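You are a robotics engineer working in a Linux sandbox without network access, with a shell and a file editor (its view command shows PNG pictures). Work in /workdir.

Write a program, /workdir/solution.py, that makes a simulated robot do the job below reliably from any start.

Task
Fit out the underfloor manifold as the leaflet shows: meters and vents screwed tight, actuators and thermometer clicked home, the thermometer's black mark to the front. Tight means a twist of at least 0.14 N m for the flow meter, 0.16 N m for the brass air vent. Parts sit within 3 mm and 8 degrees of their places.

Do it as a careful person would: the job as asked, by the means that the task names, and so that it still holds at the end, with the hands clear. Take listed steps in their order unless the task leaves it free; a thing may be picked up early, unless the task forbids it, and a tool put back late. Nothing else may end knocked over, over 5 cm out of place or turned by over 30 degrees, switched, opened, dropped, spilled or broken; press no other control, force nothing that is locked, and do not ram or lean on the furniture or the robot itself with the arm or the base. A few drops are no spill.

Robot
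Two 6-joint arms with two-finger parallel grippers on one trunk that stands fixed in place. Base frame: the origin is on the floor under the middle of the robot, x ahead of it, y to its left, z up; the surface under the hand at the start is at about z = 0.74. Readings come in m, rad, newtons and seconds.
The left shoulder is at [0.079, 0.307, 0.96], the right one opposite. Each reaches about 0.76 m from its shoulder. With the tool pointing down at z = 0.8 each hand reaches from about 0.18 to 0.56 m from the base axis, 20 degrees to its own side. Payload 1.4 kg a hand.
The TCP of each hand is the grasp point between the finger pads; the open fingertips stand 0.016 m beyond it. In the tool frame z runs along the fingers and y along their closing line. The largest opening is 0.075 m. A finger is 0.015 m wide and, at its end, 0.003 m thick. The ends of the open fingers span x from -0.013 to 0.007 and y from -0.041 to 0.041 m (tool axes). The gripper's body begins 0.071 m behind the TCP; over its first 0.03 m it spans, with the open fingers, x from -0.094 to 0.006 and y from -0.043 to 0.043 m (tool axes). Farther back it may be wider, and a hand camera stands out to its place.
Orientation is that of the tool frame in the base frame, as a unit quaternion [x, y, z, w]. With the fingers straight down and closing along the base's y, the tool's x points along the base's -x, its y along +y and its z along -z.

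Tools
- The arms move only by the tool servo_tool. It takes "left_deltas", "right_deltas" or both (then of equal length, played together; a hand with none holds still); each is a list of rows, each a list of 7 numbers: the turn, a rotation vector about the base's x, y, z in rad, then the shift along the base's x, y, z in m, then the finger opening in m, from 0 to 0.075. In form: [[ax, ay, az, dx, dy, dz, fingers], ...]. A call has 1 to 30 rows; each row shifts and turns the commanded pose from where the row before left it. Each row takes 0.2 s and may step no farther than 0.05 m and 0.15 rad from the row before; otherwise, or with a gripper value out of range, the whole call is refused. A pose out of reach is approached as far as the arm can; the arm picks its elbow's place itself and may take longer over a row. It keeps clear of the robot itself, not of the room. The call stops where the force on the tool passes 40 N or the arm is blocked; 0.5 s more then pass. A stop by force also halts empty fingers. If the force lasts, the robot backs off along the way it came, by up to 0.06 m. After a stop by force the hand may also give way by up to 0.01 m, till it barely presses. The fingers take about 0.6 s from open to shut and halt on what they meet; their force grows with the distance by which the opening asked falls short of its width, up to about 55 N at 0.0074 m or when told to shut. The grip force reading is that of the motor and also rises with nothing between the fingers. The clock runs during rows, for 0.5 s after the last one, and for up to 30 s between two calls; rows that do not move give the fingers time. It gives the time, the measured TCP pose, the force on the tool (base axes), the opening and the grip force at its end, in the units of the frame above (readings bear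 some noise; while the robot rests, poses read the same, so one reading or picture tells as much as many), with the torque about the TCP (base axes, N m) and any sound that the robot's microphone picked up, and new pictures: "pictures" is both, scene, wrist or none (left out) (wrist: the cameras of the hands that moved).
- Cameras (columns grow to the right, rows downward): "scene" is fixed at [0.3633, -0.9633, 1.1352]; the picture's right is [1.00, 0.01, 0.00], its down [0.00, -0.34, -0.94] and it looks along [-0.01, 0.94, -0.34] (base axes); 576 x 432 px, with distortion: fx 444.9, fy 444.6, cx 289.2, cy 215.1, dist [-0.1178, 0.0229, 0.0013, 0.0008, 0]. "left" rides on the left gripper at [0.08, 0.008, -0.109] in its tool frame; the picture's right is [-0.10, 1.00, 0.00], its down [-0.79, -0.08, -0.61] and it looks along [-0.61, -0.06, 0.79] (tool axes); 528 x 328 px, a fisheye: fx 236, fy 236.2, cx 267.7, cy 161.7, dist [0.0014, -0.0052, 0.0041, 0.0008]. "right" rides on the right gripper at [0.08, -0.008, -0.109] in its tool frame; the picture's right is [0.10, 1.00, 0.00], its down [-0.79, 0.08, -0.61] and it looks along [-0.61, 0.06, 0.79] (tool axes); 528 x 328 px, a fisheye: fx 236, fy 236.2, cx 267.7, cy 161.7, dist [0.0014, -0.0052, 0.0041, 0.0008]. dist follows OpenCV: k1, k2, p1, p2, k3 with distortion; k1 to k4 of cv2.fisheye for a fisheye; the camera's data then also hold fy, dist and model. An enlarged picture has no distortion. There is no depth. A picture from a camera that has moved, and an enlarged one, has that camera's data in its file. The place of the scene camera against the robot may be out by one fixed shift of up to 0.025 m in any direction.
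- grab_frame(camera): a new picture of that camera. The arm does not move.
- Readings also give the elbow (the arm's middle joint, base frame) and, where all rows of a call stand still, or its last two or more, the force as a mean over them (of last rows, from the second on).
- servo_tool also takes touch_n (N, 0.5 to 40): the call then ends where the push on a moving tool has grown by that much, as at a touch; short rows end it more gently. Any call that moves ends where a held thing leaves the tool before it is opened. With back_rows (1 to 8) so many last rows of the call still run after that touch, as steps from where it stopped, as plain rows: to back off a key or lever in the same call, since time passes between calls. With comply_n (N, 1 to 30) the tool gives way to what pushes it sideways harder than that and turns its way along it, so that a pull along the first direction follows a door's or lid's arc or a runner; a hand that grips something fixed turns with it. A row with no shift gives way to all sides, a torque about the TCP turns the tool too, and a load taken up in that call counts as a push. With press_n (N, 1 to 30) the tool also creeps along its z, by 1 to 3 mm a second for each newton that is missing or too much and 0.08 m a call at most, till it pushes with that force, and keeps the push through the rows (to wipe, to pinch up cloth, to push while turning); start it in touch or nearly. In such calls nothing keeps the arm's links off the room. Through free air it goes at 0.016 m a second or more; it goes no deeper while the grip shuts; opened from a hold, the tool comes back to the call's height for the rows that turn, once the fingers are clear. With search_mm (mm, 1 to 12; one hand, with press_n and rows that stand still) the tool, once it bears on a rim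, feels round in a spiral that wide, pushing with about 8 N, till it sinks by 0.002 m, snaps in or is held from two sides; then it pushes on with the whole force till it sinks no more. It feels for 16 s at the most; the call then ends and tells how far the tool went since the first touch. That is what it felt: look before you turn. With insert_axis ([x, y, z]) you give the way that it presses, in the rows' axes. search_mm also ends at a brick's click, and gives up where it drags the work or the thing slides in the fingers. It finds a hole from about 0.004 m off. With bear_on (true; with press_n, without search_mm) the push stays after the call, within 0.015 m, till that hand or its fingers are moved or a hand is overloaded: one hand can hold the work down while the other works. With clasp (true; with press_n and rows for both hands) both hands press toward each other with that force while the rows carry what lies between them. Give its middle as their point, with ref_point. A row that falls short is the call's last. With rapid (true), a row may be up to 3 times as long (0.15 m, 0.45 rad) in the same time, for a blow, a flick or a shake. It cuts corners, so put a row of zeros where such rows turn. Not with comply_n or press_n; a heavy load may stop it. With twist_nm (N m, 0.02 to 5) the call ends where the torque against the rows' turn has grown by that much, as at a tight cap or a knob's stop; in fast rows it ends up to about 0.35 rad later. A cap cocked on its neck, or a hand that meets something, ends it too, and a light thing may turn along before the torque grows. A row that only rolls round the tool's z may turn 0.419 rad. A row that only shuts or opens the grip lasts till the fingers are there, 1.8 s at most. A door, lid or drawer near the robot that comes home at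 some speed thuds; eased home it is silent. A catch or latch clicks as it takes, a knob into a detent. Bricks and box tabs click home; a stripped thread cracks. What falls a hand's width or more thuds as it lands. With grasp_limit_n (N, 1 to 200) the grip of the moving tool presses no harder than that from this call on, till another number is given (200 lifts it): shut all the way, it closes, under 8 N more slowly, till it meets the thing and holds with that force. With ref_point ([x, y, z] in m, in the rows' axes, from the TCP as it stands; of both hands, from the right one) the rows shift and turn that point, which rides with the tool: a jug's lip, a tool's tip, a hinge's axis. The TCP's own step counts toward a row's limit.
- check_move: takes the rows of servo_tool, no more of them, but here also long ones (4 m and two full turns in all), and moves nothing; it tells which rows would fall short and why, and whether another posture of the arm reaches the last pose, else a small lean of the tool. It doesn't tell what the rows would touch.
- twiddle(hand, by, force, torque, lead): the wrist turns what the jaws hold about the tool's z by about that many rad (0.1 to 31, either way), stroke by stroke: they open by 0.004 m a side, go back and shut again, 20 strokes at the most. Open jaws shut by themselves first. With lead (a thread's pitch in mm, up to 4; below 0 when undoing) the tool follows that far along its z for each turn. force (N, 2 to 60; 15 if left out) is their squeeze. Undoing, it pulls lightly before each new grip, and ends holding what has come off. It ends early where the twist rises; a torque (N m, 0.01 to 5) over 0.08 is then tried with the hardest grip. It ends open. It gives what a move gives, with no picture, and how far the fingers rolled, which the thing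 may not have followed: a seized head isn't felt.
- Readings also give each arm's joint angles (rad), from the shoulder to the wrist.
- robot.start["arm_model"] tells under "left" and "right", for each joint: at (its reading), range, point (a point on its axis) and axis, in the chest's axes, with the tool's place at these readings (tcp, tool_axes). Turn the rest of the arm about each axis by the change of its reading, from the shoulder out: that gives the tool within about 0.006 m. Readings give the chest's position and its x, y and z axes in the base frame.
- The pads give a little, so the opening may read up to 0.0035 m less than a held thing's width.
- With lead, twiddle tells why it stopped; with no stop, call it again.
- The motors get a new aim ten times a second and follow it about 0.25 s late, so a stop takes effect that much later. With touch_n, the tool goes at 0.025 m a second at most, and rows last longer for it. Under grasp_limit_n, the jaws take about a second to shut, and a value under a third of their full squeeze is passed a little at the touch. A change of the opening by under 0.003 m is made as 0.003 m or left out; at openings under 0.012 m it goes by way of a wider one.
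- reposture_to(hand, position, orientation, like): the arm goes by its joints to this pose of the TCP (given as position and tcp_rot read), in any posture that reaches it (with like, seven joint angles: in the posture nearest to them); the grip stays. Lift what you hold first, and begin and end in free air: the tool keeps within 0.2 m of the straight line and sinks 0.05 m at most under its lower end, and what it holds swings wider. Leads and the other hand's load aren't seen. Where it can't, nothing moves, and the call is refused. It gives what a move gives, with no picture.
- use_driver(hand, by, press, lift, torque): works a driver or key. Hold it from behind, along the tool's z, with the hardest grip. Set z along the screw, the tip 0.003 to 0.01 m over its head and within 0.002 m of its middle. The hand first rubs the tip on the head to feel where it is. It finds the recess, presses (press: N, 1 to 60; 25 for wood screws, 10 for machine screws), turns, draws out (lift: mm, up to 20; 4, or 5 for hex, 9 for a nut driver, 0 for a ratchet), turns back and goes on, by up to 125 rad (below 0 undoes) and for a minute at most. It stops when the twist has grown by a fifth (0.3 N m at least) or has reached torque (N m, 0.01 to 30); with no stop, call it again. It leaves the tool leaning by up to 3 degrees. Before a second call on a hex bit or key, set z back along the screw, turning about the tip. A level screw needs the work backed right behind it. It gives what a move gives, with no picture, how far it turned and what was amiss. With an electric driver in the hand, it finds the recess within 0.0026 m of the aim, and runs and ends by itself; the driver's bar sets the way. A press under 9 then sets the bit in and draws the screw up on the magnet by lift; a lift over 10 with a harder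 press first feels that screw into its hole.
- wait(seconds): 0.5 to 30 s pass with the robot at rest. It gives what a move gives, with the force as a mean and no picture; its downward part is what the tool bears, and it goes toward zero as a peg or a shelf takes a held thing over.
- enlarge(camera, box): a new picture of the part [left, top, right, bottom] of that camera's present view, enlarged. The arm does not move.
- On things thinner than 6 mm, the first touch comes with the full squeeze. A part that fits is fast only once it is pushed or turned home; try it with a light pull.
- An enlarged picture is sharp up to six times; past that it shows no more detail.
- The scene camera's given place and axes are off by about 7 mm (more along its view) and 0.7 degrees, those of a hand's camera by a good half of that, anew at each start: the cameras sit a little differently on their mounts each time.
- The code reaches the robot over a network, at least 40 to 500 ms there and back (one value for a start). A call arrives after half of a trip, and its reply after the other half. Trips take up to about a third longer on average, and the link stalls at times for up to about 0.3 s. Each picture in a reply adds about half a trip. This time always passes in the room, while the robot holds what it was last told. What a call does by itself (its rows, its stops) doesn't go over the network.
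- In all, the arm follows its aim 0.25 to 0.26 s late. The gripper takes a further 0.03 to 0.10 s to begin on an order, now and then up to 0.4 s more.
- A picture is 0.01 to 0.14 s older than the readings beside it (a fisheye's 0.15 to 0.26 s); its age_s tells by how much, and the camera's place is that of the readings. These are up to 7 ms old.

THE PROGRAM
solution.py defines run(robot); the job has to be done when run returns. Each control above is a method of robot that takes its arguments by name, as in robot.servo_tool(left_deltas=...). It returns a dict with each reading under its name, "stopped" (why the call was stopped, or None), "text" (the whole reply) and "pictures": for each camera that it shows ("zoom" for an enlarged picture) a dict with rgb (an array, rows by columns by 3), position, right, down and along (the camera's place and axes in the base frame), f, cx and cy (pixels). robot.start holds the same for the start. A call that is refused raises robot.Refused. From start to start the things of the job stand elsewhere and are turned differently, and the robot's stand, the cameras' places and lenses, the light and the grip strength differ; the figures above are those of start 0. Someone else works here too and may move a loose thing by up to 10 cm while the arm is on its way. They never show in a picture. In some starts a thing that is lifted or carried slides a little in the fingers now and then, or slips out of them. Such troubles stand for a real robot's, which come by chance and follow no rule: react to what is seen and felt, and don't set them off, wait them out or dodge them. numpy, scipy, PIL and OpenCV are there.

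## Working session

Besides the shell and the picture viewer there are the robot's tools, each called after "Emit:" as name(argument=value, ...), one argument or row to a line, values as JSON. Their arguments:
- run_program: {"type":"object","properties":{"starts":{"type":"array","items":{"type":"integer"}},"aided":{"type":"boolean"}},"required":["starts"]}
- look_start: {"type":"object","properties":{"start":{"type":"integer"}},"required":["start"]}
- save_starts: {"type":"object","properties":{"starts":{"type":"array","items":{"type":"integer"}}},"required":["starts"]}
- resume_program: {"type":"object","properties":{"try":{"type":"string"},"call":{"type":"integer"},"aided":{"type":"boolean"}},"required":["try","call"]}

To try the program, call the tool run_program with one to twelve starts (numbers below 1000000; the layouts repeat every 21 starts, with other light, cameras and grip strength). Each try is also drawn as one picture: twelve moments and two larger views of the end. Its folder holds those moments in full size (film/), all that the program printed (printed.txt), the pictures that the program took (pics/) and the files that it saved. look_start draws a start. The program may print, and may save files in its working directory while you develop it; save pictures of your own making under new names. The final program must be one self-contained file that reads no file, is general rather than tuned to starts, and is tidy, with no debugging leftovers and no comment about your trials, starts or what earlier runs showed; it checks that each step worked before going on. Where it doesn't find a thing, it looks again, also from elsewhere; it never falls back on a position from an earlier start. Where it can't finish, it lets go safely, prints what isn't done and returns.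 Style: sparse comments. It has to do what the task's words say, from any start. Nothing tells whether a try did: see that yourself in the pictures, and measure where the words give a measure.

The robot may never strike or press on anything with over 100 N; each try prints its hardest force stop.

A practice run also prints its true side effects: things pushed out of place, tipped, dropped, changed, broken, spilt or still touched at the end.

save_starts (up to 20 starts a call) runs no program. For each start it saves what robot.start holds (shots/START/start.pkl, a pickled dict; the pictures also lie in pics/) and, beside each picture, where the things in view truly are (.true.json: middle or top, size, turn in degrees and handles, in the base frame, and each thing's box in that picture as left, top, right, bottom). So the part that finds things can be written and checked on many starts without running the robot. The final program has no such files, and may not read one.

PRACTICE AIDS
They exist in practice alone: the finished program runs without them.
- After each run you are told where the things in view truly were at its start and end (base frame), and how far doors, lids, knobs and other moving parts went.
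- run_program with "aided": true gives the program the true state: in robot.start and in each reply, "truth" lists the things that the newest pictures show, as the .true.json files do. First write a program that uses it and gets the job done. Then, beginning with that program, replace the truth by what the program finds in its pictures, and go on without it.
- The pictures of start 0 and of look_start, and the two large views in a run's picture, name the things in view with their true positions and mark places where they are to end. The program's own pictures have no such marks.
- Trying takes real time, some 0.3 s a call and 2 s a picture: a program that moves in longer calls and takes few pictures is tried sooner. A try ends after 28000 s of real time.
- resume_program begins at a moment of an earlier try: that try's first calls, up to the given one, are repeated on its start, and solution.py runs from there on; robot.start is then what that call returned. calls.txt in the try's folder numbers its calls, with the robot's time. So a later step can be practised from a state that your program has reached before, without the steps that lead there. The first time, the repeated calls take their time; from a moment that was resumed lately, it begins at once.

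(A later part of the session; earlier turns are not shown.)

```bash
cd /workdir && cat src/40_calibration.py src/45_bench.py src/50_arm.py
```

```text
# ---------------------------------------------------------------- self-calibration

class Calibration:
    """Kalman filter over the errors of both arms and their cameras, and the manifold's place on the table."""

    OFFSET, SAG, BASE, MOUNT, PLAY, DRIFT = (slice(*s) for s in ((0, 6), (6, 9), (9, 15), (15, 21), (21, 27), (27, 30)))
    SIGMA = np.r_[[0.02] + [0.035] * 5, 0.001, 0.002, 0.003, 0.003, 0.005, 0.001, [1.5 * MM] * 3, [0.005] * 3, [3.5 * MM] * 3,
                  0.0015, 0.002, 0.003, 0.003, 0.002, 0.002, [0.5 * MM] * 3]
    START = {"left": 0, "right": 30}

    def __init__(self):
        self.state = np.zeros(63)
        self.covariance = np.diag(np.r_[self.SIGMA, self.SIGMA, 0.05, 0.05, 0.2] ** 2)
        for hand in self.START:
            self.of(hand)[self.SAG] = 0.001, 0.003, 0.004

    def of(self, hand):
        return self.state[self.START[hand]:][:30]

    @property
    def manifold(self):
        x, y, yaw = self.state[60:]
        return pose((x, y, TABLE), about(Z, yaw))

    def move_manifold(self, where, shift, turn):
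        self.state[60:] = where[0, 3], where[1, 3], heading(where[:3, 0])
        self.covariance[60:, 60:] += np.diag([shift, shift, turn]) ** 2

    def forget_play(self, hand, change):
        keep = np.ones(63)
        keep[self.START[hand]:][21:30] = np.exp(-np.r_[np.abs(change) / 0.2, [norm(change) / 0.6] * 3])
        fresh = np.r_[self.SIGMA, self.SIGMA, 0, 0, 0] ** 2 * (1 - keep ** 2)
        self.covariance = self.covariance * np.outer(keep, keep) + np.diag(fresh)

    @staticmethod
    def gravity(q):
        """The torque of the arm's own weight on its three pitch joints."""
        upper, fore, wrist = np.moveaxis(np.cumsum(q[..., 1:4], -1), -1, 0)
        third = np.sin(wrist) * (1.09 + 0.55 * np.cos(q[..., 4]))
        second = third + 4.95 * np.sin(fore - ELBOW_BEND)
        return np.stack([second + 8.4 * np.sin(upper), second, third], -1)

    def joint_errors(self, arm, q):
        s = self.of(arm.name)
        errors = s[self.OFFSET] + s[self.PLAY] + arm.lash + 0 * q
        errors[..., 1:4] += s[self.SAG] * self.gravity(q)
        return errors

    def base_error(self, arm):
        s = self.of(arm.name)
        return shifted(swung(np.eye(4), s[self.BASE][:3], arm.base), s[self.BASE][3:] + s[self.DRIFT])

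    def error(self, arm):
        """Takes the tool's pose as it is read to its true pose."""
        true = self.base_error(arm) @ forward(arm.base, arm.q + self.joint_errors(arm, arm.q))[0]
        return true @ inv(forward(arm.base, arm.q)[0])

    def joints(self, arm, targets):
        """The joint readings at which the tool is truly at the targets, and the metres left to the arm's limits."""
        true, spare = inverse(arm.base, inv(self.base_error(arm)) @ targets)
        q = true - self.joint_errors(arm, true - self.joint_errors(arm, true))
        return q, np.minimum(spare, 0.1 * np.minimum(q - JOINT_LOW, JOINT_HIGH - q).min(-1))

    def mount(self, arm):
        return nudged(arm.mount, self.of(arm.name)[self.MOUNT])

    def sensitivity(self, arm, point):
        """The twist, at a point, by which all that the hand's camera sees appears off, for each unknown."""
        _, points, axes = forward(arm.base, arm.q)

        def turns(axes, centres):
            return np.c_[axes, np.cross(axes, point - centres)]

        def shifts(axes):
            return np.c_[0 * axes, axes]

        joints, own = turns(axes, points), arm.tool[:3, :3].T
        A = np.zeros((6, 63))
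        A[:, self.START[arm.name]:][:, :30] = -np.vstack([
            joints, joints[1:4] * self.gravity(arm.q)[:, None], turns(np.eye(3), arm.base), shifts(np.eye(3)),
            turns(own, arm.camera[:3, 3]), shifts(own), joints, shifts(np.eye(3))]).T
        return A

    def manifold_sensitivity(self, arm):
        A = self.sensitivity(arm, self.manifold[:3, 3])
        A[[3, 4, 2], [60, 61, 62]] = 1
        return A

    def finger_sensitivity(self, arm):
        used = np.zeros(63)
        used[self.START[arm.name]:][self.MOUNT] = 1
        return self.sensitivity(arm, arm.tool[:3, 3]) * used

    def finger_doubt(self, arm):
        return norm(self.spread(self.finger_sensitivity(arm))[3:]).mean()

    def spread(self, A, freedom=RIGID, factor=1):
        values, vectors = np.linalg.eigh(factor ** 2 * A @ self.covariance @ A.T + freedom @ freedom.T)
        return vectors * np.sqrt(np.maximum(values, 0))

    def learn(self, arm, result, expected, sensitivity, freedom=RIGID):
        """Takes in a fit of something whose pose should be expected(), but for its freedom. Returns the mended fit."""
        in_camera, before, P = inv(arm.camera) @ result.pose, self.state.copy(), self.covariance
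        for _ in range(4):
            A = sensitivity(arm)
            off = twist_between(expected(), arm.camera @ in_camera) + A @ (self.state - before)
            gain = P @ A.T @ np.linalg.inv(np.eye(6) + result.information @ (A @ P @ A.T + freedom @ freedom.T))
            self.state = before + gain @ (result.information @ off + result.pull)
            arm.locate()
        P = P - gain @ result.information @ A @ P
        self.covariance = (P + P.T) / 2
        return arm.camera @ in_camera


# ---------------------------------------------------------------- what stands on the table

class Bench:
    CELL = 0.005
    CELLS = np.stack(np.meshgrid(np.arange(0.1, 0.9, CELL), span(0.72, CELL), TABLE, indexing="ij"), -1)[:, :, 0]

    def __init__(self):
        self.manifold, self.rack, self.parts = None, None, []
        self.may_lie = {ACTUATOR, METER, VENT, THERMOMETER}
        self.stand = Body(STAND, np.eye(4))
        self.bare = np.zeros(self.CELLS.shape[:2], bool)
        self.depths = np.zeros(self.bare.shape)

    @property
    def bodies(self):
        return [body for body in (self.manifold, self.rack, self.stand, *self.parts) if body]

    def of(self, shape):
        return [part for part in self.parts if part.shape is shape]

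    @property
    def loose(self):
        return [part for part in self.parts if not part.holder]

    def assembly(self, holder):
        """The holder as one body with the parts that sit fast in it, and all other bodies."""
        load = [p for p in self.parts if p.holder is holder and p.shape not in (COLLAR, RING)]
        shape = holder.shape.laden([(p.shape, p.offset[:3, 3]) for p in load])
        return Body(shape, holder.pose), [body for body in self.bodies if body is not holder and body not in load]

    def move(self, holder, where):
        holder.pose = where
        for part in self.parts:
            if part.holder is holder:
                part.pose = where @ part.offset

    def floor(self, points):
        """The points moved up or down onto the table, the manifold's plate or the rack."""
        points = points * (1, 1, 0) + TABLE * Z
        for body, height in ((self.manifold, 18 * MM), (self.rack, 20 * MM)):
            if body:
                points[body.covers(points), 2] += height
        return points

    def lay(self, part, eye):
        """The pose of a part seen from eye, put to rest along the line of sight."""
        axis, shape = part.pose[:3, 2], part.shape
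        tilt = np.arccos(np.clip(axis[2], -1, 1))
        rest = shape.resting(0 if tilt < 15 * DEG else tilt, heading(axis))
        turned = swung(part.pose, np.cross(axis, rest[:3, 2]), part.middle)
        height = self.floor(part.middle[None])[0, 2] + carry(rest, shape.middle)[2]
        sight = part.middle - eye
        return shifted(turned, sight * (height - part.middle[2]) / sight[2])

    def chart(self, picture):
        """Notes where the picture shows table top. The rest is off the table or taken by unknown things."""
        def depth(mask):
            return cv2.distanceTransform(mask.astype(np.uint8), cv2.DIST_L2, 5) * self.CELL

        cells = self.CELLS
        wood = (picture.at(picture.tint("wood"), picture.project(cells)) > 0) & (norm(cells - picture.eye) < 0.65)
        self.bare |= depth(depth(wood) < 0.012) < 0.012
        for body in filter(None, (self.manifold, self.rack)):
            self.bare |= body.covers(cells)
        top = depth(depth(~self.bare) < 0.045) > 0.045
        self.depths = depth(top) - depth(~top)

    def inland(self, points):
        """How far the points lie within the known table top."""
        index = np.clip(np.rint((points - self.CELLS[0, 0])[..., :2] / self.CELL), 0, np.array(self.bare.shape) - 1).astype(int)
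        return self.depths[index[..., 0], index[..., 1]]

    def trespass(self, poses, cloud):
        """How deep the cloud would be in the unknown things at the back, taken as slopes like the leaflet's."""
        points = carry(poses, cloud[::5])
        heights = TABLE + np.minimum(0.02 - 2 * self.inland(points), 0.3)
        return np.where(points[..., 0] > 0.52, heights - points[..., 2], 0).max(1).clip(0) / 2

    def elbow_room(self, points, ignore=()):
        """The level distance of points on the table from the nearest thing."""
        others = [body for body in self.bodies if body not in ignore]
        return np.min([body.distance(points + 0.012 * Z, 1) for body in others], 0)

    def clearance(self, poses, cloud, ignore=(), within=0.02):
        """The least distance of the cloud from all things at each of the poses; that from the table counts threefold."""
        if len(poses) > 150:
            return np.concatenate([self.clearance(half, cloud, ignore, within) for half in np.array_split(poses, 2)])
        points = carry(poses, cloud)
        least = np.minimum(within, 3 * (points[..., 2].min(1) - TABLE))
        index, which = np.nonzero(points[..., 2] < TABLE + 0.17 + within)
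        x, y, z = lower = points[index, which].T.copy()
        first, last = lower.min(1, initial=9), lower.max(1, initial=-9)
        for body in self.bodies:
            low, high = body.bounds(within)
            if body not in ignore and (low < last).all() and (high > first).all():
                near = (z < high[2]) & (x > low[0]) & (x < high[0]) & (y > low[1]) & (y < high[1])
                if near.any():
                    np.minimum.at(least, index[near], body.distance(np.c_[x[near], y[near], z[near]], within))
        return least


# ---------------------------------------------------------------- one arm

class Trouble(Exception):
    """A step did not go as planned."""


class Arm:
    """Moves and looks in true coordinates, as far as the calibration knows them."""

    LASH = np.array([0.001, 0, 0, 0, 0.0024, 0.0022])
    WIDE, GAP_SCALE = 0.075, 1.043

    def __init__(self, robot, name, calibration):
        self.robot, self.name, self.calibration = robot, name, calibration
        self.side = 1 if name == "left" else -1
        self.base = np.array([0.06, 0.3 * self.side, 0.96])
        self.lash, self.q, self.opening = np.zeros(6), None, self.WIDE
        self.held, self.grip, self.clicks = None, None, 0
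        self.read(robot.start)
        self.aim = self.reading
        self.lens = robot.start["pictures"][name]
        self.mount = inv(self.reading) @ camera_pose(self.lens)
        self.cast = colour_cast(self.lens, self.reading, self.gap)

    def call(self, name, **arguments):
        try:
            reply = getattr(self.robot, name)(**arguments)
        except self.robot.Refused as refusal:
            raise Trouble(f"the robot refused: {refusal}")
        self.clicks += bool(re.search("heard:.*(snap|click)", reply["text"]))
        return reply

    def read(self, reply):
        angles = reply[self.name + "_joint angles"]
        q = np.array([-self.side * angles[0], angles[1], angles[3], angles[4],
                      self.side * (angles[5] - np.pi / 2), -self.side * angles[6]])
        if self.q is not None:
            change = np.where(np.abs(q - self.q) > 0.0015, q - self.q, 0)
            self.lash = np.clip(self.lash - change, -self.LASH, self.LASH)
            self.calibration.forget_play(self.name, change)
        self.q, self.reply = q, reply
        self.reading = pose(reply[self.name + "_position"], forward(self.base, q)[0][:3, :3])
        self.gap = reply[self.name + "_finger_gap"] * self.GAP_SCALE
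        mean = self.name + "_mean force"
        self.force = np.array(reply[mean if mean in reply["text"] else self.name + "_contact_force"])
        self.torque = np.array(reply[self.name + "_torque"])
        self.locate()

    def locate(self):
        self.tool = self.calibration.error(self) @ self.reading
        if self.held:
            self.held.pose = self.tool @ self.grip

    @property
    def camera(self):
        return self.tool @ self.calibration.mount(self)

    def as_read(self, targets):
        return forward(self.base, self.calibration.joints(self, targets)[0])[0]

    def room(self, targets):
        return self.calibration.joints(self, targets)[1]

    def aloft(self, T, height, spare=4 * MM):
        """The nearest pose in reach that is over T at this height or more, leaning out and drawn in as needed."""
        out = unit((T[:3, 3] - self.base) * (1, 1, 0))
        lean, pull = grid(np.linspace(0, 1.1, 20) ** 2, np.linspace(0, 0.55, 16) ** 2).T
        poses = pose([*T[:2, 3], max(height, T[2, 3])] - np.outer(pull, out), about(np.cross(out, Z), lean) @ T[:3, :3])
        return poses[np.argmin(lean + 8 * pull + 10 * (self.room(poses) < spare))]

    def sweep(self, corners):
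        """Poses along the way through the corners that is straight for the joints, slower toward its ends."""
        q = inverse(self.base, np.array(corners))[0]
        poses = forward(self.base, np.vstack([np.linspace(a, b, 60) for a, b in zip(q, q[1:])]))[0]
        turns = norm(unrot(poses[1:, :3, :3] @ poses[:-1, :3, :3].swapaxes(1, 2)))
        rows = np.cumsum(np.maximum(norm(np.diff(poses[:, :3, 3], axis=0)) / 0.036, turns / 0.13))
        count = int(rows[-1]) + 2
        speeds = np.minimum(1, 0.5 * np.minimum(np.arange(1, count + 1), np.arange(count, 0, -1)))
        return poses[1:][np.searchsorted(rows, np.cumsum(speeds) / speeds.sum() * rows[-1] - 1e-9)]

    def send(self, rows, **options):
        for first in range(0, len(rows), 30):
            chunk = [[*map(float, row), float(self.opening)] for row in rows[first:first + 30]]
            self.read(self.call("servo_tool", **{self.name + "_deltas": chunk}, **options))
            for row in chunk:
                self.aim = nudged(self.aim, np.array(row[:6]))
            halted = self.reply["stopped"] or "out of reach" in self.reply["text"]
            if halted:
                self.aim = self.reading
            if self.held and self.gap < 5 * MM:
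                raise Trouble(f"the {self.held.shape.name} slipped out of the fingers")
            if halted:
                return False
        return True

    def follow(self, targets, rest=0, **options):
        rows, aim = [], self.aim
        for target in self.as_read(np.array(targets)):
            for step in line(aim, target, 0.048, 0.148):
                rows.append(twist_between(aim, step))
                aim = step
        return self.send(rows + [np.zeros(6)] * rest, **options)

    @property
    def goal(self):
        return self.calibration.error(self) @ self.aim

    def move(self, target, step=0.02, **options):
        return self.follow(line(self.goal, target, step), **options)

    def feel(self, target, step, lead=6 * MM, way=-Z, until=lambda: False):
        """Goes along `way` to the target in even steps, steering by where the tool or the foot of its load really is.

        It gives up where the command has run ahead of the tool by `lead`, and returns the distance that is left.
        """
        point = self.grip[:3, 3] if self.held else PINCH
        for _ in range(50):
            off, turn = carry(target, point) - carry(self.tool, point), twist_between(self.tool, target)[:3]
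            left = off @ way
            if left < 0.15 * step or (self.aim - self.reading)[:3, 3] @ way > lead or until():
                break
            turn *= 0.6 * max(0, 1 - 0.7 * DEG / (norm(turn) + 1e-9))
            shift = 0.6 * (off - left * way) + way * min(left + 0.1 * step, step) - np.cross(turn, self.tool[:3, :3] @ point)
            if not self.send([np.r_[turn, shift] / 2] * 2):
                break
        return (carry(target, point) - carry(self.tool, point)) @ way

    def set_gap(self, opening, **options):
        self.opening = float(np.clip(opening, 0, self.WIDE))
        self.send([np.zeros(6)] * 2, **options)

    def grasp(self, width, force):
        opening = self.opening
        self.set_gap(0, grasp_limit_n=force)
        if abs(self.gap - width) > 3.5 * MM:
            self.set_gap(opening)
            raise Trouble("the fingers did not close on the part as expected")

    def hold(self, part):
        """Notes the part as held, squared up between the fingers."""
        grip = inv(self.tool) @ part.pose
        endwise = abs(grip[1, 2]) > 0.7
        grip = swung(grip, np.cross(grip[:3, 2], unit(grip[:3, 2] * (Y if endwise else 1 - Y))), PINCH)
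        if not endwise and part.shape is not THERMOMETER:
            grip[:3, 0], grip[:3, 1] = np.cross(Y, grip[:3, 2]), Y
        self.held, self.grip, part.holder = part, shifted(grip, -Y * carry(grip, part.shape.middle)), self
        self.locate()

    def release(self, play=8 * MM):
        if self.held:
            self.held.holder, self.held = None, None
        self.set_gap((self.gap + play) / self.GAP_SCALE)

    def relax(self):
        """Takes the command back to where the tool is, so that it no longer presses."""
        self.send([twist_between(self.aim, self.reading) / 3] * 3)

    def rise(self, height):
        """Lifts the tool to this height, leaning no more than its reach requires."""
        start = self.goal
        if start[2, 3] < height:
            self.follow([self.aloft(start, z, 2 * MM) for z in np.linspace(start[2, 3], height, int((height - start[2, 3]) / 0.012) + 2)[1:]])

    @property
    def cloud(self):
        hand = hand_cloud(max(self.gap, self.opening * self.GAP_SCALE))
        return np.r_[hand, carry(self.grip, self.held.shape.edges[::3, :3])] if self.held else hand

    @property
    def berth(self):
        turned = about(Z, self.side * 60 * DEG)
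        return pose(self.base + turned @ (0.3, 0, 0.07), turned @ attitude(0, 15 * DEG))

    def lookouts(self):
        swing, out, up, lean, turn = grid(np.arange(-70, 50, 19) * DEG * self.side, np.arange(0.22, 0.6, 0.08), (0.03, 0.13),
                                          np.arange(0, 50, 15) * DEG, span(50, 50) * DEG).T
        poses = pose(self.base + np.c_[out * np.cos(swing), out * np.sin(swing), up], attitude(swing + turn, lean))
        return poses[(self.room(poses) > 0.012) & (poses[:, 0, 3] > 0.24)]

    def picture(self, take, masked=True):
        """Pictures are older than their readings, so one taken while the arm still creeps is taken again."""
        for _ in range(3):
            data, before = take(), self.reading
            self.reading = camera_pose(data) @ inv(self.mount)
            creep = twist_between(before, self.reading)
            if norm(creep[3:]) < 0.25 * MM and norm(creep[:3]) < 0.1 * DEG:
                break
        self.calibration.forget_play(self.name, np.full(6, 0.02))
        self.locate()
        picture = Picture(data, self.camera, self.cast)
        if masked:
            picture.mask_hand(self.tool, self.gap, 0.6 * MM + 2 * self.calibration.finger_doubt(self))
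        return picture

    def restate(self, picture):
        picture.camera, picture.jaws = self.camera, (inv(self.tool), picture.jaws[1])

    def look(self):
        return self.picture(lambda: self.call("grab_frame", camera=self.name)["pictures"][self.name])

    def zoom(self, point, radius, masked=True):
        """An enlarged picture of a ball round the point."""
        whole = Picture(self.lens, self.camera)
        half = np.clip(whole.f[0] * radius / norm(point - whole.eye), 36, 120)
        pixel = np.clip(whole.project(point), half, whole.size - half)
        box = [int(v) for v in (*(pixel - half), *(pixel + half))]
        return self.picture(lambda: self.call("enlarge", camera=self.name, box=box)["pictures"]["zoom"], masked)
```

```bash
cd /workdir && cat src/60_worker.py src/65_planner.py
```

```text
# ---------------------------------------------------------------- getting about and keeping track of things

class Worker:
    def __init__(self, robot):
        self.calibration, self.bench = Calibration(), Bench()
        self.arms = [Arm(robot, name, self.calibration) for name in ("right", "left")]
        self.active, self.disoriented = None, False

    def travel(self, arm, target):
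        """Goes to the target over everything in the way; the other arm first makes room."""
        if arm is not self.active:
            self.park(self.arms[arm is self.arms[0]])
            self.active = arm
        self.cross(arm, target)

    def park(self, arm):
        if norm(arm.tool[:3, 3] - arm.berth[:3, 3]) > 0.04:
            self.cross(arm, arm.berth)

    def cross(self, arm, target):
        start, ways = arm.goal, []
        for height in TABLE + np.array([0, 0.11, 0.15, 0.19, 0.22, 0.25, 0.28]):
            path = arm.sweep([start, arm.aloft(start, height), arm.aloft(target, height), target])
            clear = self.bench.clearance(np.r_[[start], path], arm.cloud, [arm.held], 0.03)
            between = np.minimum(norm(path[:, :3, 3] - start[:3, 3]), norm(path[:, :3, 3] - target[:3, 3]))
            lack = (np.minimum(0.025, min(clear[0], clear[-1]) - MM + 0.15 * between) - clear[1:]).max()
            ways.append((lack, path))
            if lack <= 0:
                break
        if not arm.follow(min(ways, key=lambda way: way[0])[1], rest=2):
            raise Trouble(f"the {arm.name} arm was held up on its way")
        arm.aim = nudged(arm.aim, 0.3 * twist_between(arm.aim, arm.reading))

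    def see_fingers(self, arm):
        picture, sensitivity = arm.zoom(arm.tool[:3, 3], 0.055, masked=False), self.calibration.finger_sensitivity
        result = search(Body(fingertip_shape(arm.gap), arm.tool), [picture], [], self.calibration.spread(sensitivity(arm), factor=1.3))
        if result.score > 0.55:
            self.calibration.learn(arm, result, lambda: arm.tool, sensitivity)

    def track(self, arm, picture):
        """Corrects the arm's calibration and the manifold's place by a picture of the manifold."""
        calibration, (whole, others) = self.calibration, self.bench.assembly(self.bench.manifold)
        result = search(whole, [picture], others, calibration.spread(calibration.manifold_sensitivity(arm), factor=1.5))
        if result.score < 0.5 or result.count < 80:
            return False
        calibration.learn(arm, result, lambda: calibration.manifold, calibration.manifold_sensitivity)
        self.bench.move(self.bench.manifold, calibration.manifold)
        arm.restate(picture)
        return True

    def orient(self, arm):
        self.disoriented = not self.track(arm, arm.look())
        if self.disoriented:
            raise Trouble("the manifold is not where it was")

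    def observe(self, arm, body, picture, shift=6, least=0.42):
        """Corrects the place of a body that rests on something, and with it the arm's calibration."""
        calibration, others = self.calibration, [b for b in self.bench.bodies if b is not body and b.holder is not body]
        round_ = body.upright and body.shape in NEEDED and body.shape is not THERMOMETER
        freedom = leeway([0.3 if body.upright else 1.5] * 2 + [0 if round_ else 5], (shift, shift, 0.8))

        def sensitivity(arm):
            return calibration.sensitivity(arm, body.pose[:3, 3])

        result = search(body, [picture], others, calibration.spread(sensitivity(arm), freedom, 1.5))
        colour = tint_scores(Body(body.shape, result.pose), picture, others, result.pose, 1)
        if result.score < least or result.count < 25 or colour < 0.5:
            return False
        self.bench.move(body, calibration.learn(arm, result, lambda: body.pose, sensitivity, freedom))
        arm.restate(picture)
        return True

    def views(self, arm, points, count):
        """Pictures from one place after another, each showing the most of the points that were seen least."""
        poses, sample = arm.lookouts(), Picture(arm.lens, arm.mount)
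        poses = poses[self.bench.trespass(poses, arm.cloud) == 0]
        sample.mask_hand(np.eye(4), arm.WIDE, 5 * MM)
        local = carry(inv(poses), points)
        pixels = sample.project(local)
        shown = (sample.at(sample.blind, pixels) == 0) * np.interp(pixels[..., 1], (10, 30, 130, 200), (0, 1, 1, 0.2))
        shown /= 1 + (norm(local - sample.eye) / 0.45) ** 5
        if self.bench.manifold:
            block = Body(BARS, self.bench.manifold.pose)
            shown *= [~block.hides(points, eye, 0) | block.covers(points) for eye in carry(poses, sample.eye)]
        wanted, joints = np.ones(len(points)), inverse(arm.base, poses)[0]
        for _ in range(count):
            best = np.argmax(shown @ wanted / (1 + 0.1 * norm(joints - arm.q)))
            if not arm.held:
                arm.opening = arm.WIDE
            self.travel(arm, poses[best])
            if not arm.held and self.calibration.finger_doubt(arm) > MM:
                self.see_fingers(arm)
            yield arm.look()
            wanted *= 1 - 0.9 * shown[best] / (shown[best].max() + 1e-9)
            shown[norm(joints - joints[best]) < 0.6] = 0

    def nearest_arm(self, point):
        return min(self.arms, key=lambda arm: norm(arm.base - point))

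    def find_manifold(self, arm):
        centre = self.bench.manifold.middle if self.bench.manifold else np.array([0.5, 0.03, 0.8])
        sightings = 0
        for picture in self.views(arm, centre + grid(span(0.12, 0.03), span(0.21, 0.03), [0]), 8):
            if not (self.bench.manifold and self.track(arm, picture)):
                result = hunt(MANIFOLD, picture, [], expanses(MANIFOLD, picture))
                if result.score < 0.45 or result.colour < 0.7:
                    continue
                self.calibration.move_manifold(result.pose, 0.02, 0.05)
                self.bench.manifold = self.bench.manifold or Body(MANIFOLD, result.pose)
                self.bench.move(self.bench.manifold, self.calibration.manifold)
                sightings = 0
                if not self.track(arm, picture):
                    continue
            sightings += 1
            if sightings == 2:
                self.disoriented = False
                return self.take_stock(arm, picture)
        raise Trouble("the manifold is not to be seen")

    def see_rack(self, arm, picture):
        bench = self.bench
        load = [(p.shape, p.offset[:3, 3]) for p in bench.parts if p.holder is bench.rack] if bench.rack else RACK_HOLES
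        rack = bench.rack or Body(RACK, None)
        rack.shape, before = RACK.laden(load), rack.pose
        seen = bench.rack and self.observe(arm, rack, picture)
        if not seen:
            result = hunt(rack.shape, picture, [bench.manifold], expanses(RACK, picture))
            rack.pose = pose((*result.pose[:2, 3], TABLE), about(Z, heading(result.pose[:3, 0])))
            seen = result.score > 0.42 and result.colour > 0.65 and self.observe(arm, rack, picture)
        rack.shape, rack.pose = RACK, rack.pose if seen else before
        if seen and not bench.rack:
            bench.rack = rack
            for shape, offset in load:
                bench.parts.append(Body(shape, rack.pose @ pose(offset)))
                bench.parts[-1].attach(rack)
        return seen

    def take_stock(self, arm, picture, within=1.0):
        """Forgets parts that are no longer where they were, and looks closely at anything that may be a part."""
        bench, present = self.bench, []
        bench.chart(picture)
        for part in bench.loose:
            others = [body for body in bench.bodies if body is not part]
            if norm(part.middle - picture.eye) < 0.5 and picture.sees(part.middle + circle(0.02, 8), others).all():
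                around = shifted(part.pose, grid(span(0.024, 0.004), span(0.024, 0.004), [0]))
                if tint_scores(part, picture, others, around, 1).max() < 0.5:
                    bench.parts.remove(part)
                elif norm(part.middle - arm.tool[:3, 3]) > 0.16 or self.observe(arm, part, picture):
                    present.append(part)
        spots = bench.floor(bench.CELLS[(bench.depths > -0.02) & (norm(bench.CELLS - arm.tool[:3, 3]) < within)])
        for shape in NEEDED if bench.rack else (COLLAR, ACTUATOR, RING):
            inland = spots if shape is COLLAR else spots[bench.inland(spots) > 0.015]
            for spot in suspects(shape, picture, bench.bodies, inland)[:6]:
                wanted = self.missing([shape]) or any(p.shape is shape and p not in present
                                                      and norm(p.middle - spot) < 0.13 for p in bench.loose)
                if wanted and picture.sees(spot[None] + Z * shape.radius, bench.bodies)[0]:
                    self.identify(arm, shape, spot, present)

    def identify(self, arm, shape, spot, present):
        bench, picture = self.bench, arm.zoom(spot + Z * shape.radius, 0.06)
        rivals = sorted((p for p in bench.loose if p.shape is shape and p not in present), key=lambda p: norm(p.middle - spot))
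        others = [body for body in bench.bodies if body not in rivals]
        spots = spot + grid(span(0.03, 0.003), span(0.03, 0.003), [0])
        result = hunt(shape, picture, others, spots, shape.tilts if shape in bench.may_lie else [0])
        part = Body(shape, result.pose)
        if result.score < 0.42 or result.colour < 0.7 or min(b.distance(part.middle[None], 1)[0] for b in others) < 4 * MM:
            return
        if rivals and (len(bench.of(shape)) >= NEEDED[shape] or norm(rivals[0].middle - part.middle) < 0.04):
            bench.parts.remove(rivals[0])
        part.pose = bench.lay(part, picture.eye)
        bench.parts.append(part)
        present.append(part)

    def missing(self, shapes=NEEDED):
        return [shape for shape in shapes if sum(part.mishaps < 3 for part in self.bench.of(shape)) < NEEDED[shape]]

    def scan(self, arm, points, count, shapes=NEEDED):
        for picture in self.views(arm, points, count):
            self.track(arm, picture)
            if not self.bench.rack:
                self.see_rack(arm, picture)
            self.take_stock(arm, picture)
            if not self.missing(shapes):
                return

    @staticmethod
    def half(arm):
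        return grid(np.arange(0.22, 0.78, 0.04), np.arange(-0.1, 0.6, 0.04) * arm.side, [TABLE + 0.01])

    def survey(self, count, shapes=NEEDED):
        for arm in self.arms:
            if self.missing(shapes):
                self.scan(arm, self.half(arm), count, shapes)


# ---------------------------------------------------------------- choosing grips and routes

SPINS = pose(R=about(Z, np.arange(24) * 15 * DEG))
PLAY = 14 * MM


def pinching(point, R):
    return pose(point - R @ PINCH, R)


def grips(part):
    """Pairs of the width between the fingers and the tool's poses in the part's frame."""
    shape, R = part.shape, attitude(0, np.arange(-135, 136, 7.5) * DEG)
    holds = np.vstack([pinching(Z * height, R) for height in shape.holds])
    found = [(2 * shape.radius, np.vstack(SPINS[:, None] @ holds) if part.keyed else holds)]
    if shape is ACTUATOR:
        R = about(X, np.array([-90, 90]) * DEG)
        found.append((shape.height, pinching(shape.middle + R @ Z * 4 * MM, R)))
    return found


def likenesses(shape, poses):
    """The poses in which a round part looks the same as in the given ones."""
    turns = SPINS
    if shape in (COLLAR, RING) and poses[0, 2, 2] < 0.5:
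        turns = np.r_[SPINS, swung(SPINS, np.pi * X, shape.middle)]
    return (poses[:, None] @ turns).reshape(-1, 4, 4)


@dataclass(eq=False)
class Place:
    """The poses in which a part may be left somewhere, and how far it has to move straight up to come free."""
    poses: np.ndarray
    lift: float = 10 * MM
    risk: np.ndarray = 0.0
    departure: "Place" = None
    remaining: float = 0.0


class Planner:
    REGRIP = 4

    def __init__(self, bench, arms):
        self.bench, self.arms = bench, arms

    def awkwardness(self, arm, tools, gap, lift=0, part=None, focus=None):
        """A cost for each tool pose, infinite where it is out of reach or too near to something."""
        flat, costs, cloud = tools.reshape(-1, 4, 4), np.full(tools.shape[:-2], np.inf), hand_cloud(gap)
        index = np.flatnonzero((flat[:, 2, 2] < -0.2) & (np.abs(flat[:, 2, 1]) < 0.45))
        if len(index):
            joints, room = arm.calibration.joints(arm, flat[index])
            room = np.minimum(room, arm.room(shifted(flat[index], Z * lift)))
            index, joints, room = (values[room > 2 * MM] for values in (index, joints, room))
        if not len(index):
            return costs
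        poses = flat[index]
        clear = np.minimum(*(self.bench.clearance(shifted(poses, Z * up), cloud, [part], 0.015) for up in (0, 0.025)))
        cost = (np.interp(room / MM, (2, 6, 15), (5, 1, 0)) + np.interp(clear / MM, (1.5, 4, 8, 15), (6, 1.5, 0.5, 0))
                + 100 * self.bench.trespass(poses, cloud) + 8 * poses[:, 2, 1] ** 2 + 0.15 * norm(joints[:, 4:]) ** 2
                + (poses[:, 2, 0] + 0.25) ** 2)
        if focus is not None:
            eyes = carry(poses, arm.mount[:3, 3]) + Z * lift
            cost += 1.5 * np.any([body.hides(eyes, focus, 0) for body in self.bench.bodies if body is not part], 0)
        costs.flat[index] = np.where(clear > 1.5 * MM, cost, np.inf)
        return costs

    def options(self, arm, part, place):
        """For each grip on the part at this place: the least cost, the tool's pose that has it, and the width."""
        found, focus = [], place.poses[0, :3, 3] + Z * place.lift
        for width, holds in grips(part):
            tools = place.poses[:, None] @ holds
            costs = self.awkwardness(arm, tools, width + PLAY, place.lift, part, focus) + np.c_[place.risk]
            found.append((costs.min(0), tools[costs.argmin(0), np.arange(len(holds))], np.full(len(holds), width)))
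        return [np.concatenate(column) for column in zip(*found)]

    def costs(self, part, place):
        return np.array([self.options(arm, part, place)[0] for arm in self.arms])

    def source(self, part):
        poses = part.pose[None]
        return Place(poses if part.keyed else likenesses(part.shape, poses), (25 if part.holder else 10) * MM)

    def spots(self, part, shunned=()):
        """A few free spots on the table, handy for one arm or for both."""
        bench, found = self.bench, []
        cells = bench.CELLS[::3, ::3].reshape(-1, 3)
        cells = cells[bench.inland(cells) > 0.04]
        room = np.min([bench.elbow_room(cells, [part])] + [body.distance(cells + 0.012 * Z, 1) for body in shunned], 0)
        ease = np.minimum(room, 0.09) + 0.5 * np.minimum(bench.inland(cells), 0.1) - 0.03 * norm(cells - part.middle)
        strains = [np.abs(norm((cells - arm.base)[:, :2]) - 0.33).clip(0.03) for arm in self.arms]
        for strain in 2 * strains + [np.maximum(*strains)]:
            merit = np.where(room > 0.04, ease - 0.3 * strain, -np.inf)
            if np.isfinite(merit).any():
                found.append(cells[np.argmax(merit)])
                room[norm(cells - found[-1]) < 0.06] = 0
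        return found

    def stands(self, part, spots):
        """Places to stand the part up. One that lay may be let go a little tilted, and then rocks upright."""
        poses = SPINS
        if not part.upright:
            tilted = SPINS @ part.shape.resting(20 * DEG, 0)
            poses = np.r_[SPINS, tilted, tilted @ SPINS[12]]
        risk = 0 if part.shape in (COLLAR, RING, ACTUATOR) else 15
        return [Place(shifted(poses, spot), risk=risk + 25 * (1 - poses[:, 2, 2]), departure=Place(shifted(SPINS, spot))) for spot in spots]

    def stopovers(self, part):
        shape, spots = part.shape, self.spots(part)
        stops = self.stands(part, spots)
        if not part.upright:
            for spot, yaw in itertools.product(sorted(spots, key=lambda s: norm(s - part.middle))[:2], np.arange(0, 360, 45) * DEG):
                stops.append(Place(likenesses(shape, shifted(shape.resting(shape.tilts[1], yaw), spot)[None])))
        return stops

    def route(self, part, goals):
        """The arm to pick the part up, the further cost for each grip, and the places where it may go next."""
        start, places = self.costs(part, self.source(part)), list(goals)
        onward = np.min([self.costs(part, goal) for goal in goals] + [np.inf + start], 0)
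        if (start + onward).min() > start.min() + onward.min() + self.REGRIP + 1 or np.isinf(onward.min()):
            stops = self.stopovers(part)
            arrive = [self.costs(part, stop) for stop in stops]
            depart = [self.costs(part, stop.departure) if stop.departure else costs for stop, costs in zip(stops, arrive)]
            for stop, arriving, departing in 3 * list(zip(stops, arrive, depart)):
                stop.remaining = self.REGRIP + (departing + onward).min()
                onward = np.minimum(onward, arriving + stop.remaining)
            places += stops
        if np.isinf(start + onward).all():
            raise Trouble(f"there is no way to get at the {part.shape.name}")
        which = (start + onward).min(1).argmin()
        return self.arms[which], onward[which], places

    def destination(self, arm, places):
        """The best of the places for the part as it is held, and the tool's pose there."""
        choices = []
        for place in places:
            tools = place.poses @ inv(arm.grip)
            costs = place.risk + place.remaining + self.awkwardness(
                arm, tools, arm.gap + 0.6 * PLAY, place.lift, arm.held, place.poses[0, :3, 3] + Z * place.lift)
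            choices.append((costs.min(), place, tools[costs.argmin()]))
        cost, place, tool = min(choices, key=lambda choice: choice[0], default=(np.inf, None, None))
        if np.isinf(cost):
            raise Trouble(f"the {arm.held.shape.name} sits awkwardly in the fingers")
        return place, tool

    def stroke(self, part):
        """The arm and the tool's poses for the longest clockwise turn of an upright part."""
        point, best = carry(part.pose, Z * part.shape.holds[0]), (0, None, None)
        for arm, lean in itertools.product(self.arms, np.arange(0, 50, 5) * DEG):
            tools = pinching(point, attitude(heading(point - arm.base) - span(120, 5) * DEG, lean))
            clear = self.bench.clearance(tools, hand_cloud(2 * part.shape.radius + PLAY), [part, self.bench.manifold])
            free = (arm.room(tools) > 7 * MM) & (arm.room(shifted(tools, 0.04 * Z)) > 4 * MM) & (clear > 6 * MM)
            free &= self.bench.clearance(tools, PALM_CLOUD, [part]) > 6 * MM
            free &= self.bench.trespass(tools, arm.cloud) < 5 * MM
            bounds = np.flatnonzero(np.diff(np.r_[False, free, False]))
            for first, last in bounds.reshape(-1, 2):
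                if last - first - 8 * lean > best[0]:
                    best = last - first - 8 * lean, arm, tools[first:last]
        if not best[1]:
            raise Trouble(f"there is no room to turn the {part.shape.name}")
        return best[1:]

    def handle(self, point, gap, shift=np.zeros(3), part=None):
        """The cost, the arm and the tool's pose for taking hold at a point and shifting it."""
        tools = pinching(point, attitude(*grid(np.arange(0, 360, 15) * DEG, np.arange(0, 55, 5) * DEG).T))
        costs = np.array([self.awkwardness(arm, tools, gap, 0.03, part)
                          + np.interp(arm.room(shifted(tools, shift)), (0, 0.02), (20, 0)) for arm in self.arms])
        which, best = np.unravel_index(costs.argmin(), costs.shape)
        return costs.min(), self.arms[which], tools[best]
```

```bash
cd /workdir && cat src/70_fitter.py
```

```text
# ---------------------------------------------------------------- handling parts

class Handler(Worker):
    GRIP = 25

    def __init__(self, robot):
        super().__init__(robot)
        self.planner = Planner(self.bench, self.arms)

    def confirm(self, arm, part):
        """Looks at the part and its surroundings from close by."""
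        picture = arm.look()
        self.track(arm, picture)
        if part.holder and part.holder is self.bench.rack:
            self.see_rack(arm, picture)
        self.take_stock(arm, picture, 0.2)
        if part not in self.bench.parts:
            raise Trouble(f"the {part.shape.name} has moved")
        picture = arm.zoom(part.middle, 0.055)
        if not self.observe(arm, part, picture):
            self.bench.parts.remove(part)
            raise Trouble(f"the {part.shape.name} is not where it was")
        if part.keyed:
            self.read_dial(part, picture)

    def read_dial(self, part, picture):
        """Finds how the thermometer is turned, by its coloured arcs and then by its mark."""
        others, poses = [body for body in self.bench.bodies if body is not part], part.pose @ SPINS
        poses = poses[np.argsort(-tint_scores(part, picture, others, poses, 1))[:5]]
        trials = [fit(Body(part.shape, where), [picture], others, leeway((0, 0, 8), (0.2,) * 3), widths=(5, 3, 1.6, 1)) for where in poses]
        part.pose = max(trials, key=lambda trial: trial.score).pose

    def pick(self, arm, part, onward):
        planner = self.planner
        for _ in range(3):
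            source, before = planner.source(part), part.pose
            costs, tools, widths = planner.options(arm, part, source)
            best = np.argmin(costs + onward)
            if np.isinf(costs[best] + onward[best]):
                break
            arm.opening = min(arm.WIDE, widths[best] + 0.03)
            self.travel(arm, arm.aloft(tools[best], part.middle[2] + part.shape.size + 0.035))
            self.confirm(arm, part)
            tool, gap = part.pose @ inv(before) @ tools[best], widths[best] + PLAY
            if norm((part.pose - before)[:3, 3]) < 0.02 and planner.awkwardness(arm, tool[None], gap, source.lift, part) < costs[best] + 1.5:
                return self.take(arm, part, tool, widths[best])
        raise Trouble(f"the {part.shape.name} is hard to get at")

    def reach(self, arm, tool, gap, height):
        """Brings the open fingers straight down to the pose from this much higher."""
        arm.opening = gap / arm.GAP_SCALE
        self.travel(arm, arm.aloft(tool, tool[2, 3] + height, 2 * MM))
        arm.feel(shifted(tool, 4 * MM * Z), 0.01, 8 * MM)
        if arm.feel(tool, 4 * MM) > 2.5 * MM:
            raise Trouble("the fingers met something on their way down")

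    def take(self, arm, part, tool, width):
        self.reach(arm, tool, width + PLAY, 0.04)
        arm.grasp(width, self.GRIP)
        arm.hold(part)
        arm.rise(arm.tool[2, 3] + 0.04)
        self.see_grip(arm, arm.zoom(part.middle, 0.05))

    def see_grip(self, arm, picture):
        """Measures how the part sits in the fingers, where it may have slid."""
        part = arm.held
        for turn, shift in ((3, 2), (12, 6)):
            result = search(part, [picture], self.bench.bodies, leeway((0.7, turn, 0.7), (shift, 0.5, shift), arm.tool[:3, :3]))
            if result.score > 0.45:
                part.pose = result.pose
                if part.keyed:
                    self.read_dial(part, picture)
                arm.grip = inv(arm.tool) @ part.pose
                return True
        return False

    def put_down(self, arm, place, tool):
        part, grip = arm.held, arm.grip
        self.travel(arm, arm.aloft(tool, tool[2, 3] + 0.03))
        picture = arm.look()
        self.track(arm, picture)
        self.take_stock(arm, picture, 0.15)
        if self.bench.elbow_room(self.bench.floor(part.middle[None]), [part]) < 0.03:
            raise Trouble("something has been put on the free spot")
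        self.see_grip(arm, arm.zoom(part.middle, 0.05))
        tool = tool @ grip @ inv(arm.grip)
        arm.feel(shifted(tool, 4 * MM * Z), 0.01, 8 * MM)
        arm.feel(tool, 3 * MM, 5 * MM)
        arm.release(PLAY)
        if place.departure:
            part.pose = pose(self.bench.floor(part.pose[None, :3, 3])[0])
        arm.rise(arm.tool[2, 3] + 0.05)
        self.confirm(arm, part)

    def fetch(self, part, goals):
        """Gets the part into a hand, by way of stop-overs if need be, in a grip that suits one of the goals."""
        for _ in range(5):
            if part.holder in self.arms:
                arm, places = part.holder, goals + [replace(stop, remaining=20) for stop in self.planner.stopovers(part)]
            else:
                part.mishaps += 1
                arm, onward, places = self.planner.route(part, goals)
                self.pick(arm, part, onward)
                part.mishaps = 0
            place, tool = self.planner.destination(arm, places)
            if place in goals:
                return arm, place, tool
            self.put_down(arm, place, tool)
        raise Trouble(f"the {part.shape.name} could not be turned the right way up")

    def set_aside(self, part, shunned=()):
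        self.put_down(*self.fetch(part, self.planner.stands(part, self.planner.spots(part, shunned))))


# ---------------------------------------------------------------- the job

@dataclass(eq=False)
class Seat:
    """A part's place on the manifold; entry and rest are the heights over it where the part first engages and where it sits loose."""
    shape: Shape
    home: np.ndarray
    entry: float
    rest: float
    part: Body = None
    done: bool = False


def leaflet():
    steps = [(METER, [(x, 48, 102) for x in LOOPS], 8, 5), (VENT, [(146.1, -48, 77), (146.1, 48, 102)], 8, 5),
             (COLLAR, [(x, 48, 126) for x in LOOPS], 42, 0), (THERMOMETER, [(-138, 48, 105)], 15, 1),
             (RING, [(x, -48, 83) for x in LOOPS], 20.5, 0), (ACTUATOR, [(x, -48, 100.2) for x in LOOPS], 3, 1)]
    return [Seat(shape, np.array(home) * MM, entry * MM, rest * MM) for shape, homes, entry, rest in steps for home in homes]


class Fitter(Handler):
    HANDY = np.array([0.425, 0.05, TABLE])
    RIM = carry(np.eye(4), MANIFOLD.edges[np.isclose(MANIFOLD.edges[:, 2], 18 * MM), :3])

    def __init__(self, robot):
        super().__init__(robot)
        self.seats = leaflet()

    def look_round(self):
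        for arm in self.arms:
            self.find_manifold(arm)
            self.scan(arm, self.half(arm), 4)

    def handy_shift(self):
        """The shift that brings the manifold within easy reach of both arms, as far as table and rack allow."""
        bench = self.bench
        shifts, rim = grid(span(0.22, 0.01), span(0.1, 0.01), [0]), carry(bench.manifold.pose, self.RIM)
        strain = (norm((bench.manifold.pose[:3, 3] + shifts - self.HANDY) * (1, 0.55, 0)) / 0.03) ** 2
        apart = min(0.03, bench.rack.distance(rim, 1).min())
        for shift in shifts[np.argsort(strain + 12 * norm(shifts) + 0.8 * shifts.any(1))]:
            way = (rim + np.linspace(0, shift, 8)[:, None]).reshape(-1, 3)
            if not shift.any() or shift[0] <= 0 and bench.rack.distance(way, 1).min() >= apart and np.percentile(bench.inland(rim + shift), 15) > -0.02:
                return shift

    def draw_near(self):
        bench = self.bench
        for _ in range(12):
            shift = self.handy_shift()
            if not shift.any():
                return
            swept = [Body(MANIFOLD, shifted(bench.manifold.pose, s)) for s in np.linspace(0, shift, 4)]
            in_way = [p for p in bench.loose if any(body.covers(p.middle, p.shape.radius + 0.025) for body in swept[1:])
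                      and (p.middle - bench.manifold.middle) @ shift > 0]
            if in_way:
                self.set_aside(self.easiest(in_way), swept)
            else:
                self.pull(shift)

    def pull(self, shift):
        """Slides the manifold by the valve stud that best keeps it square to the robot."""
        where = self.bench.manifold.pose
        levers = carry(where, np.array([(x, -48, 97) for x in LOOPS]) * MM) - where[:3, 3]
        turns = np.cross(levers, shift)[:, 2] / 0.025
        lever = levers[np.argmin(np.abs(turns) + 0.5 * np.abs(wrap(heading(where[:3, 1]) + turns)))]
        _, arm, tool = self.planner.handle(where[:3, 3] + lever, 0.035, shift)
        arm.opening = 0.05
        self.travel(arm, arm.aloft(tool, tool[2, 3] + 0.05))
        self.orient(arm)
        tool = self.bench.manifold.pose @ inv(where) @ tool
        self.reach(arm, tool, 0.035, 0.03)
        arm.grasp(20.7 * MM, 45)
        arm.feel(shifted(tool, shift), 0.012, 0.06, unit(shift))
        arm.relax()
        self.calibration.move_manifold(shifted(self.bench.manifold.pose, (arm.tool - tool)[:3, 3]), 0.004, 0.1)
        self.bench.move(self.bench.manifold, self.calibration.manifold)
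        arm.release(0.02)
        arm.rise(arm.tool[2, 3] + 0.09)
        self.orient(arm)

    def gather(self):
        """Brings out what lies behind the manifold while that is still low."""
        where = inv(self.bench.manifold.pose)
        while behind := [p for p in self.bench.loose if carry(where, p.middle)[1] > 0.06 and abs(carry(where, p.middle)[0]) < 0.23]:
            self.set_aside(behind[0])

    def easiest(self, parts, goal=None):
        planner = self.planner
        onward = planner.costs(parts[0], goal) if goal else 0
        starts = [planner.costs(part, planner.source(part)) for part in parts]
        return parts[np.argmin([min((start + onward).min(), start.min() + 15, 40) + 4 * part.mishaps - 3 * part.middle[1]
                                for part, start in zip(parts, starts)])]

    def place(self, seat, part):
        return Place(self.bench.manifold.pose @ pose(seat.home) @ SPINS[:1 if part.keyed else None], seat.entry + 0.016)

    def over(self, arm, seat, height):
        """The tool's pose that holds its part upright at this height over the seat."""
        held, home = arm.held.pose, self.bench.manifold.pose @ pose(seat.home + Z * height)
        if seat.shape is THERMOMETER and abs(self.twist(arm.held)) < 20 * DEG:
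            return home @ inv(arm.grip)
        return shifted(swung(arm.tool, np.cross(held[:3, 2], Z), held[:3, 3]), (home - held)[:3, 3])

    def twist(self, part):
        return heading((inv(self.bench.manifold.pose) @ part.pose)[:3, 0])

    def offset(self, seat, part):
        return carry(inv(self.bench.manifold.pose), part.pose[:3, 3]) - seat.home

    def sight(self, arm, seat):
        """One picture of the seat and the held part, so that the arm's errors drop out between them."""
        picture = arm.zoom(carry(self.bench.manifold.pose, seat.home + Z * (0.008 + seat.entry / 2)), 0.075)
        if not self.track(arm, picture):
            self.orient(arm)
            arm.restate(picture)
        self.see_grip(arm, picture)

    def insert(self, arm, seat, tool):
        part, step = arm.held, 2.5 * MM
        self.travel(arm, arm.aloft(tool, tool[2, 3] + seat.entry + 0.022))
        for probe in np.r_[np.zeros((3, 3)), circle(1.2 * MM, 4), circle(2.2 * MM, 6)]:
            self.sight(arm, seat)
            arm.move(nudged(arm.goal, twist_between(arm.tool, self.over(arm, seat, seat.entry + 0.016))), 0.008)
            arm.feel(shifted(self.over(arm, seat, seat.entry + 7 * MM), probe), 3 * MM)
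            self.sight(arm, seat)
            target = shifted(self.over(arm, seat, seat.rest), probe)
            if arm.feel(shifted(target, Z * max(0, seat.entry - seat.rest - 6 * MM)), step) < 1.5 * MM:
                arm.feel(target, 4 * MM)
            if self.offset(seat, part)[2] < seat.rest + 1.5 * MM:
                arm.release()
                seat.part = part
                return arm.rise(arm.tool[2, 3] + 0.04)
            arm.relax()
        raise Trouble(f"the {part.shape.name} does not go in")

    def inspect(self, arm, seat, low, high):
        """Checks that the part stands square in its seat, between these heights over its home."""
        bench, part = self.bench, seat.part
        part.holder, picture = None, arm.zoom(part.middle, 0.075)
        if not self.track(arm, picture):
            self.orient(arm)
            arm.restate(picture)
        part.pose = bench.manifold.pose @ pose(seat.home + Z * (low + high) / 2, about(Z, self.twist(part)))
        result = search(part, [picture], bench.bodies, leeway((2, 2, 0), (1, 1, 3)))
        if result.score < 0.4:
            seat.part = None
            bench.parts.remove(part)
            raise Trouble(f"the {part.shape.name} has not stayed in its seat")
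        part.pose = result.pose
        if part.keyed:
            self.read_dial(part, picture)
        off = self.offset(seat, part)
        if not low < off[2] < high or norm(off[:2]) > 3 * MM or part.pose[2, 2] < np.cos(6 * DEG) or part.keyed and abs(self.twist(part)) > 5 * DEG:
            seat.part = None
            raise Trouble(f"the {part.shape.name} does not sit right")
        part.pose = bench.manifold.pose @ pose(seat.home + Z * (low + high) / 2, about(Z, self.twist(part)))
        part.attach(bench.manifold)

    def screw(self, seat):
        part, manifold = seat.part, self.bench.manifold
        arm, stroke = self.planner.stroke(part)
        width, at, turned = 2 * part.shape.radius, len(stroke) // 2, 0
        stroke, arm.opening = inv(manifold.pose) @ stroke, width + 0.02

        def tools():
            return shifted(manifold.pose @ stroke, -Z * seat.rest * min(1, turned / 18))

        self.travel(arm, arm.aloft(tools()[at], tools()[at, 2, 3] + 0.05))
        self.orient(arm)
        self.reach(arm, tools()[at], width + PLAY, 0.04)
        while turned < 35:
            arm.follow(tools()[at::-1])
            arm.grasp(width, 35)
            for chunk in np.array_split(np.arange(1, len(stroke)), max(1, len(stroke) // 9)):
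                arm.follow(tools()[chunk])
                at, turned = chunk[-1], turned + len(chunk) * 5 * DEG
                if arm.torque[2] > 0.25:
                    arm.release(PLAY)
                    arm.relax()
                    arm.rise(arm.tool[2, 3] + 0.05)
                    return self.inspect(arm, seat, -2 * MM, 2 * MM)
            arm.release(0.8 * PLAY)
        raise Trouble(f"the {part.shape.name} does not come tight")

    def clicked(self):
        return any(arm.clicks for arm in self.arms)

    def press(self, seat):
        """Pushes on the part's top with the fingertips until it clicks."""
        part, tip = seat.part, np.array([5, 0, 16]) * MM
        _, arm, tool = self.planner.handle(carry(part.pose, Z * (part.shape.height + 9 * MM)), 8 * MM, part=part)
        arm.opening = 0.06
        self.travel(arm, shifted(tool, 0.025 * Z))
        self.orient(arm)
        tool = shifted(tool, carry(part.pose, Z * part.shape.height) - carry(tool, tip))
        arm.set_gap(8 * MM)
        arm.move(shifted(tool, 0.016 * Z))
        arm.feel(tool, 5 * MM)
        arm.feel(shifted(tool, -0.015 * Z), 2 * MM, 0.03, until=lambda: self.clicked() or arm.force[2] > 35)
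        arm.relax()
        arm.opening = 0.06
        arm.rise(arm.tool[2, 3] + 0.03)
        self.inspect(arm, seat, -2 * MM, 2 * MM)
        if not self.clicked():
            raise Trouble(f"the {part.shape.name} has not clicked")

    def spare(self, shape):
        """The parts of this kind that are still to be fitted; where none is known, it looks for them."""
        def known():
            return [part for part in self.bench.of(shape) if all(part is not seat.part for seat in self.seats)]

        if all(part.mishaps > 2 for part in known()):
            self.survey(8, [shape])
        if not known():
            self.bench.may_lie.add(shape)
            raise Trouble(f"no {shape.name} is to be found")
        return [part for part in known() if part.holder in self.arms] or known()

    def fit_out(self, seat):
        if not seat.part:
            parts = self.spare(seat.shape)
            goal = self.place(seat, parts[0])
            arm, _, tool = self.fetch(self.easiest(parts, goal), [goal])
            for each in self.arms:
                each.clicks = 0
            self.insert(arm, seat, tool)
            self.inspect(arm, seat, seat.rest - 2.5 * MM, seat.rest + 2.5 * MM)
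        if seat.shape in (METER, VENT):
            self.screw(seat)
        if seat.shape in (THERMOMETER, ACTUATOR) and not self.clicked():
            self.press(seat)
        seat.done = True

    def recover(self):
        """After trouble: gets the hand clear and looks at how things stand around it."""
        arm, bench = self.active, self.bench
        spot = arm.tool[:3, 3] * (1, 1, 0) + Z * TABLE
        if arm.held and arm.gap < 5 * MM:
            bench.may_lie.add(arm.held.shape)
            bench.parts.remove(arm.held)
            arm.held = None
        if not arm.held and arm.opening == 0:
            arm.release(PLAY)
        arm.relax()
        arm.rise(min(arm.tool[2, 3] + 0.06, TABLE + 0.25))
        if self.disoriented:
            self.find_manifold(arm)
        if bench.manifold and self.missing():
            self.scan(arm, spot + grid(span(0.15, 0.03), span(0.15, 0.03), [0.01]), 3)

    def persist(self, step, *arguments):
        for attempt in range(10):
            try:
                if attempt:
                    self.recover()
                step(*arguments)
                return True
            except Trouble as trouble:
                print(f"Setback: {trouble}.")
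        return False

    def work(self):
        if all(self.persist(step) for step in (self.look_round, self.draw_near, self.gather)):
            for seat in self.seats:
                if not self.persist(self.fit_out, seat):
                    break

    def withdraw(self):
        for arm in self.arms:
            if arm.held:
                self.put_down(arm, *self.planner.destination(arm, self.planner.stopovers(arm.held)))
            self.park(arm)


def run(robot):
    fitter = Fitter(robot)
    fitter.work()
    fitter.persist(fitter.withdraw)
    left = [seat.shape.name for seat in fitter.seats if not seat.done]
    print("Not done: " + ", ".join(left) + "." if left else "The manifold is fitted out.")
```

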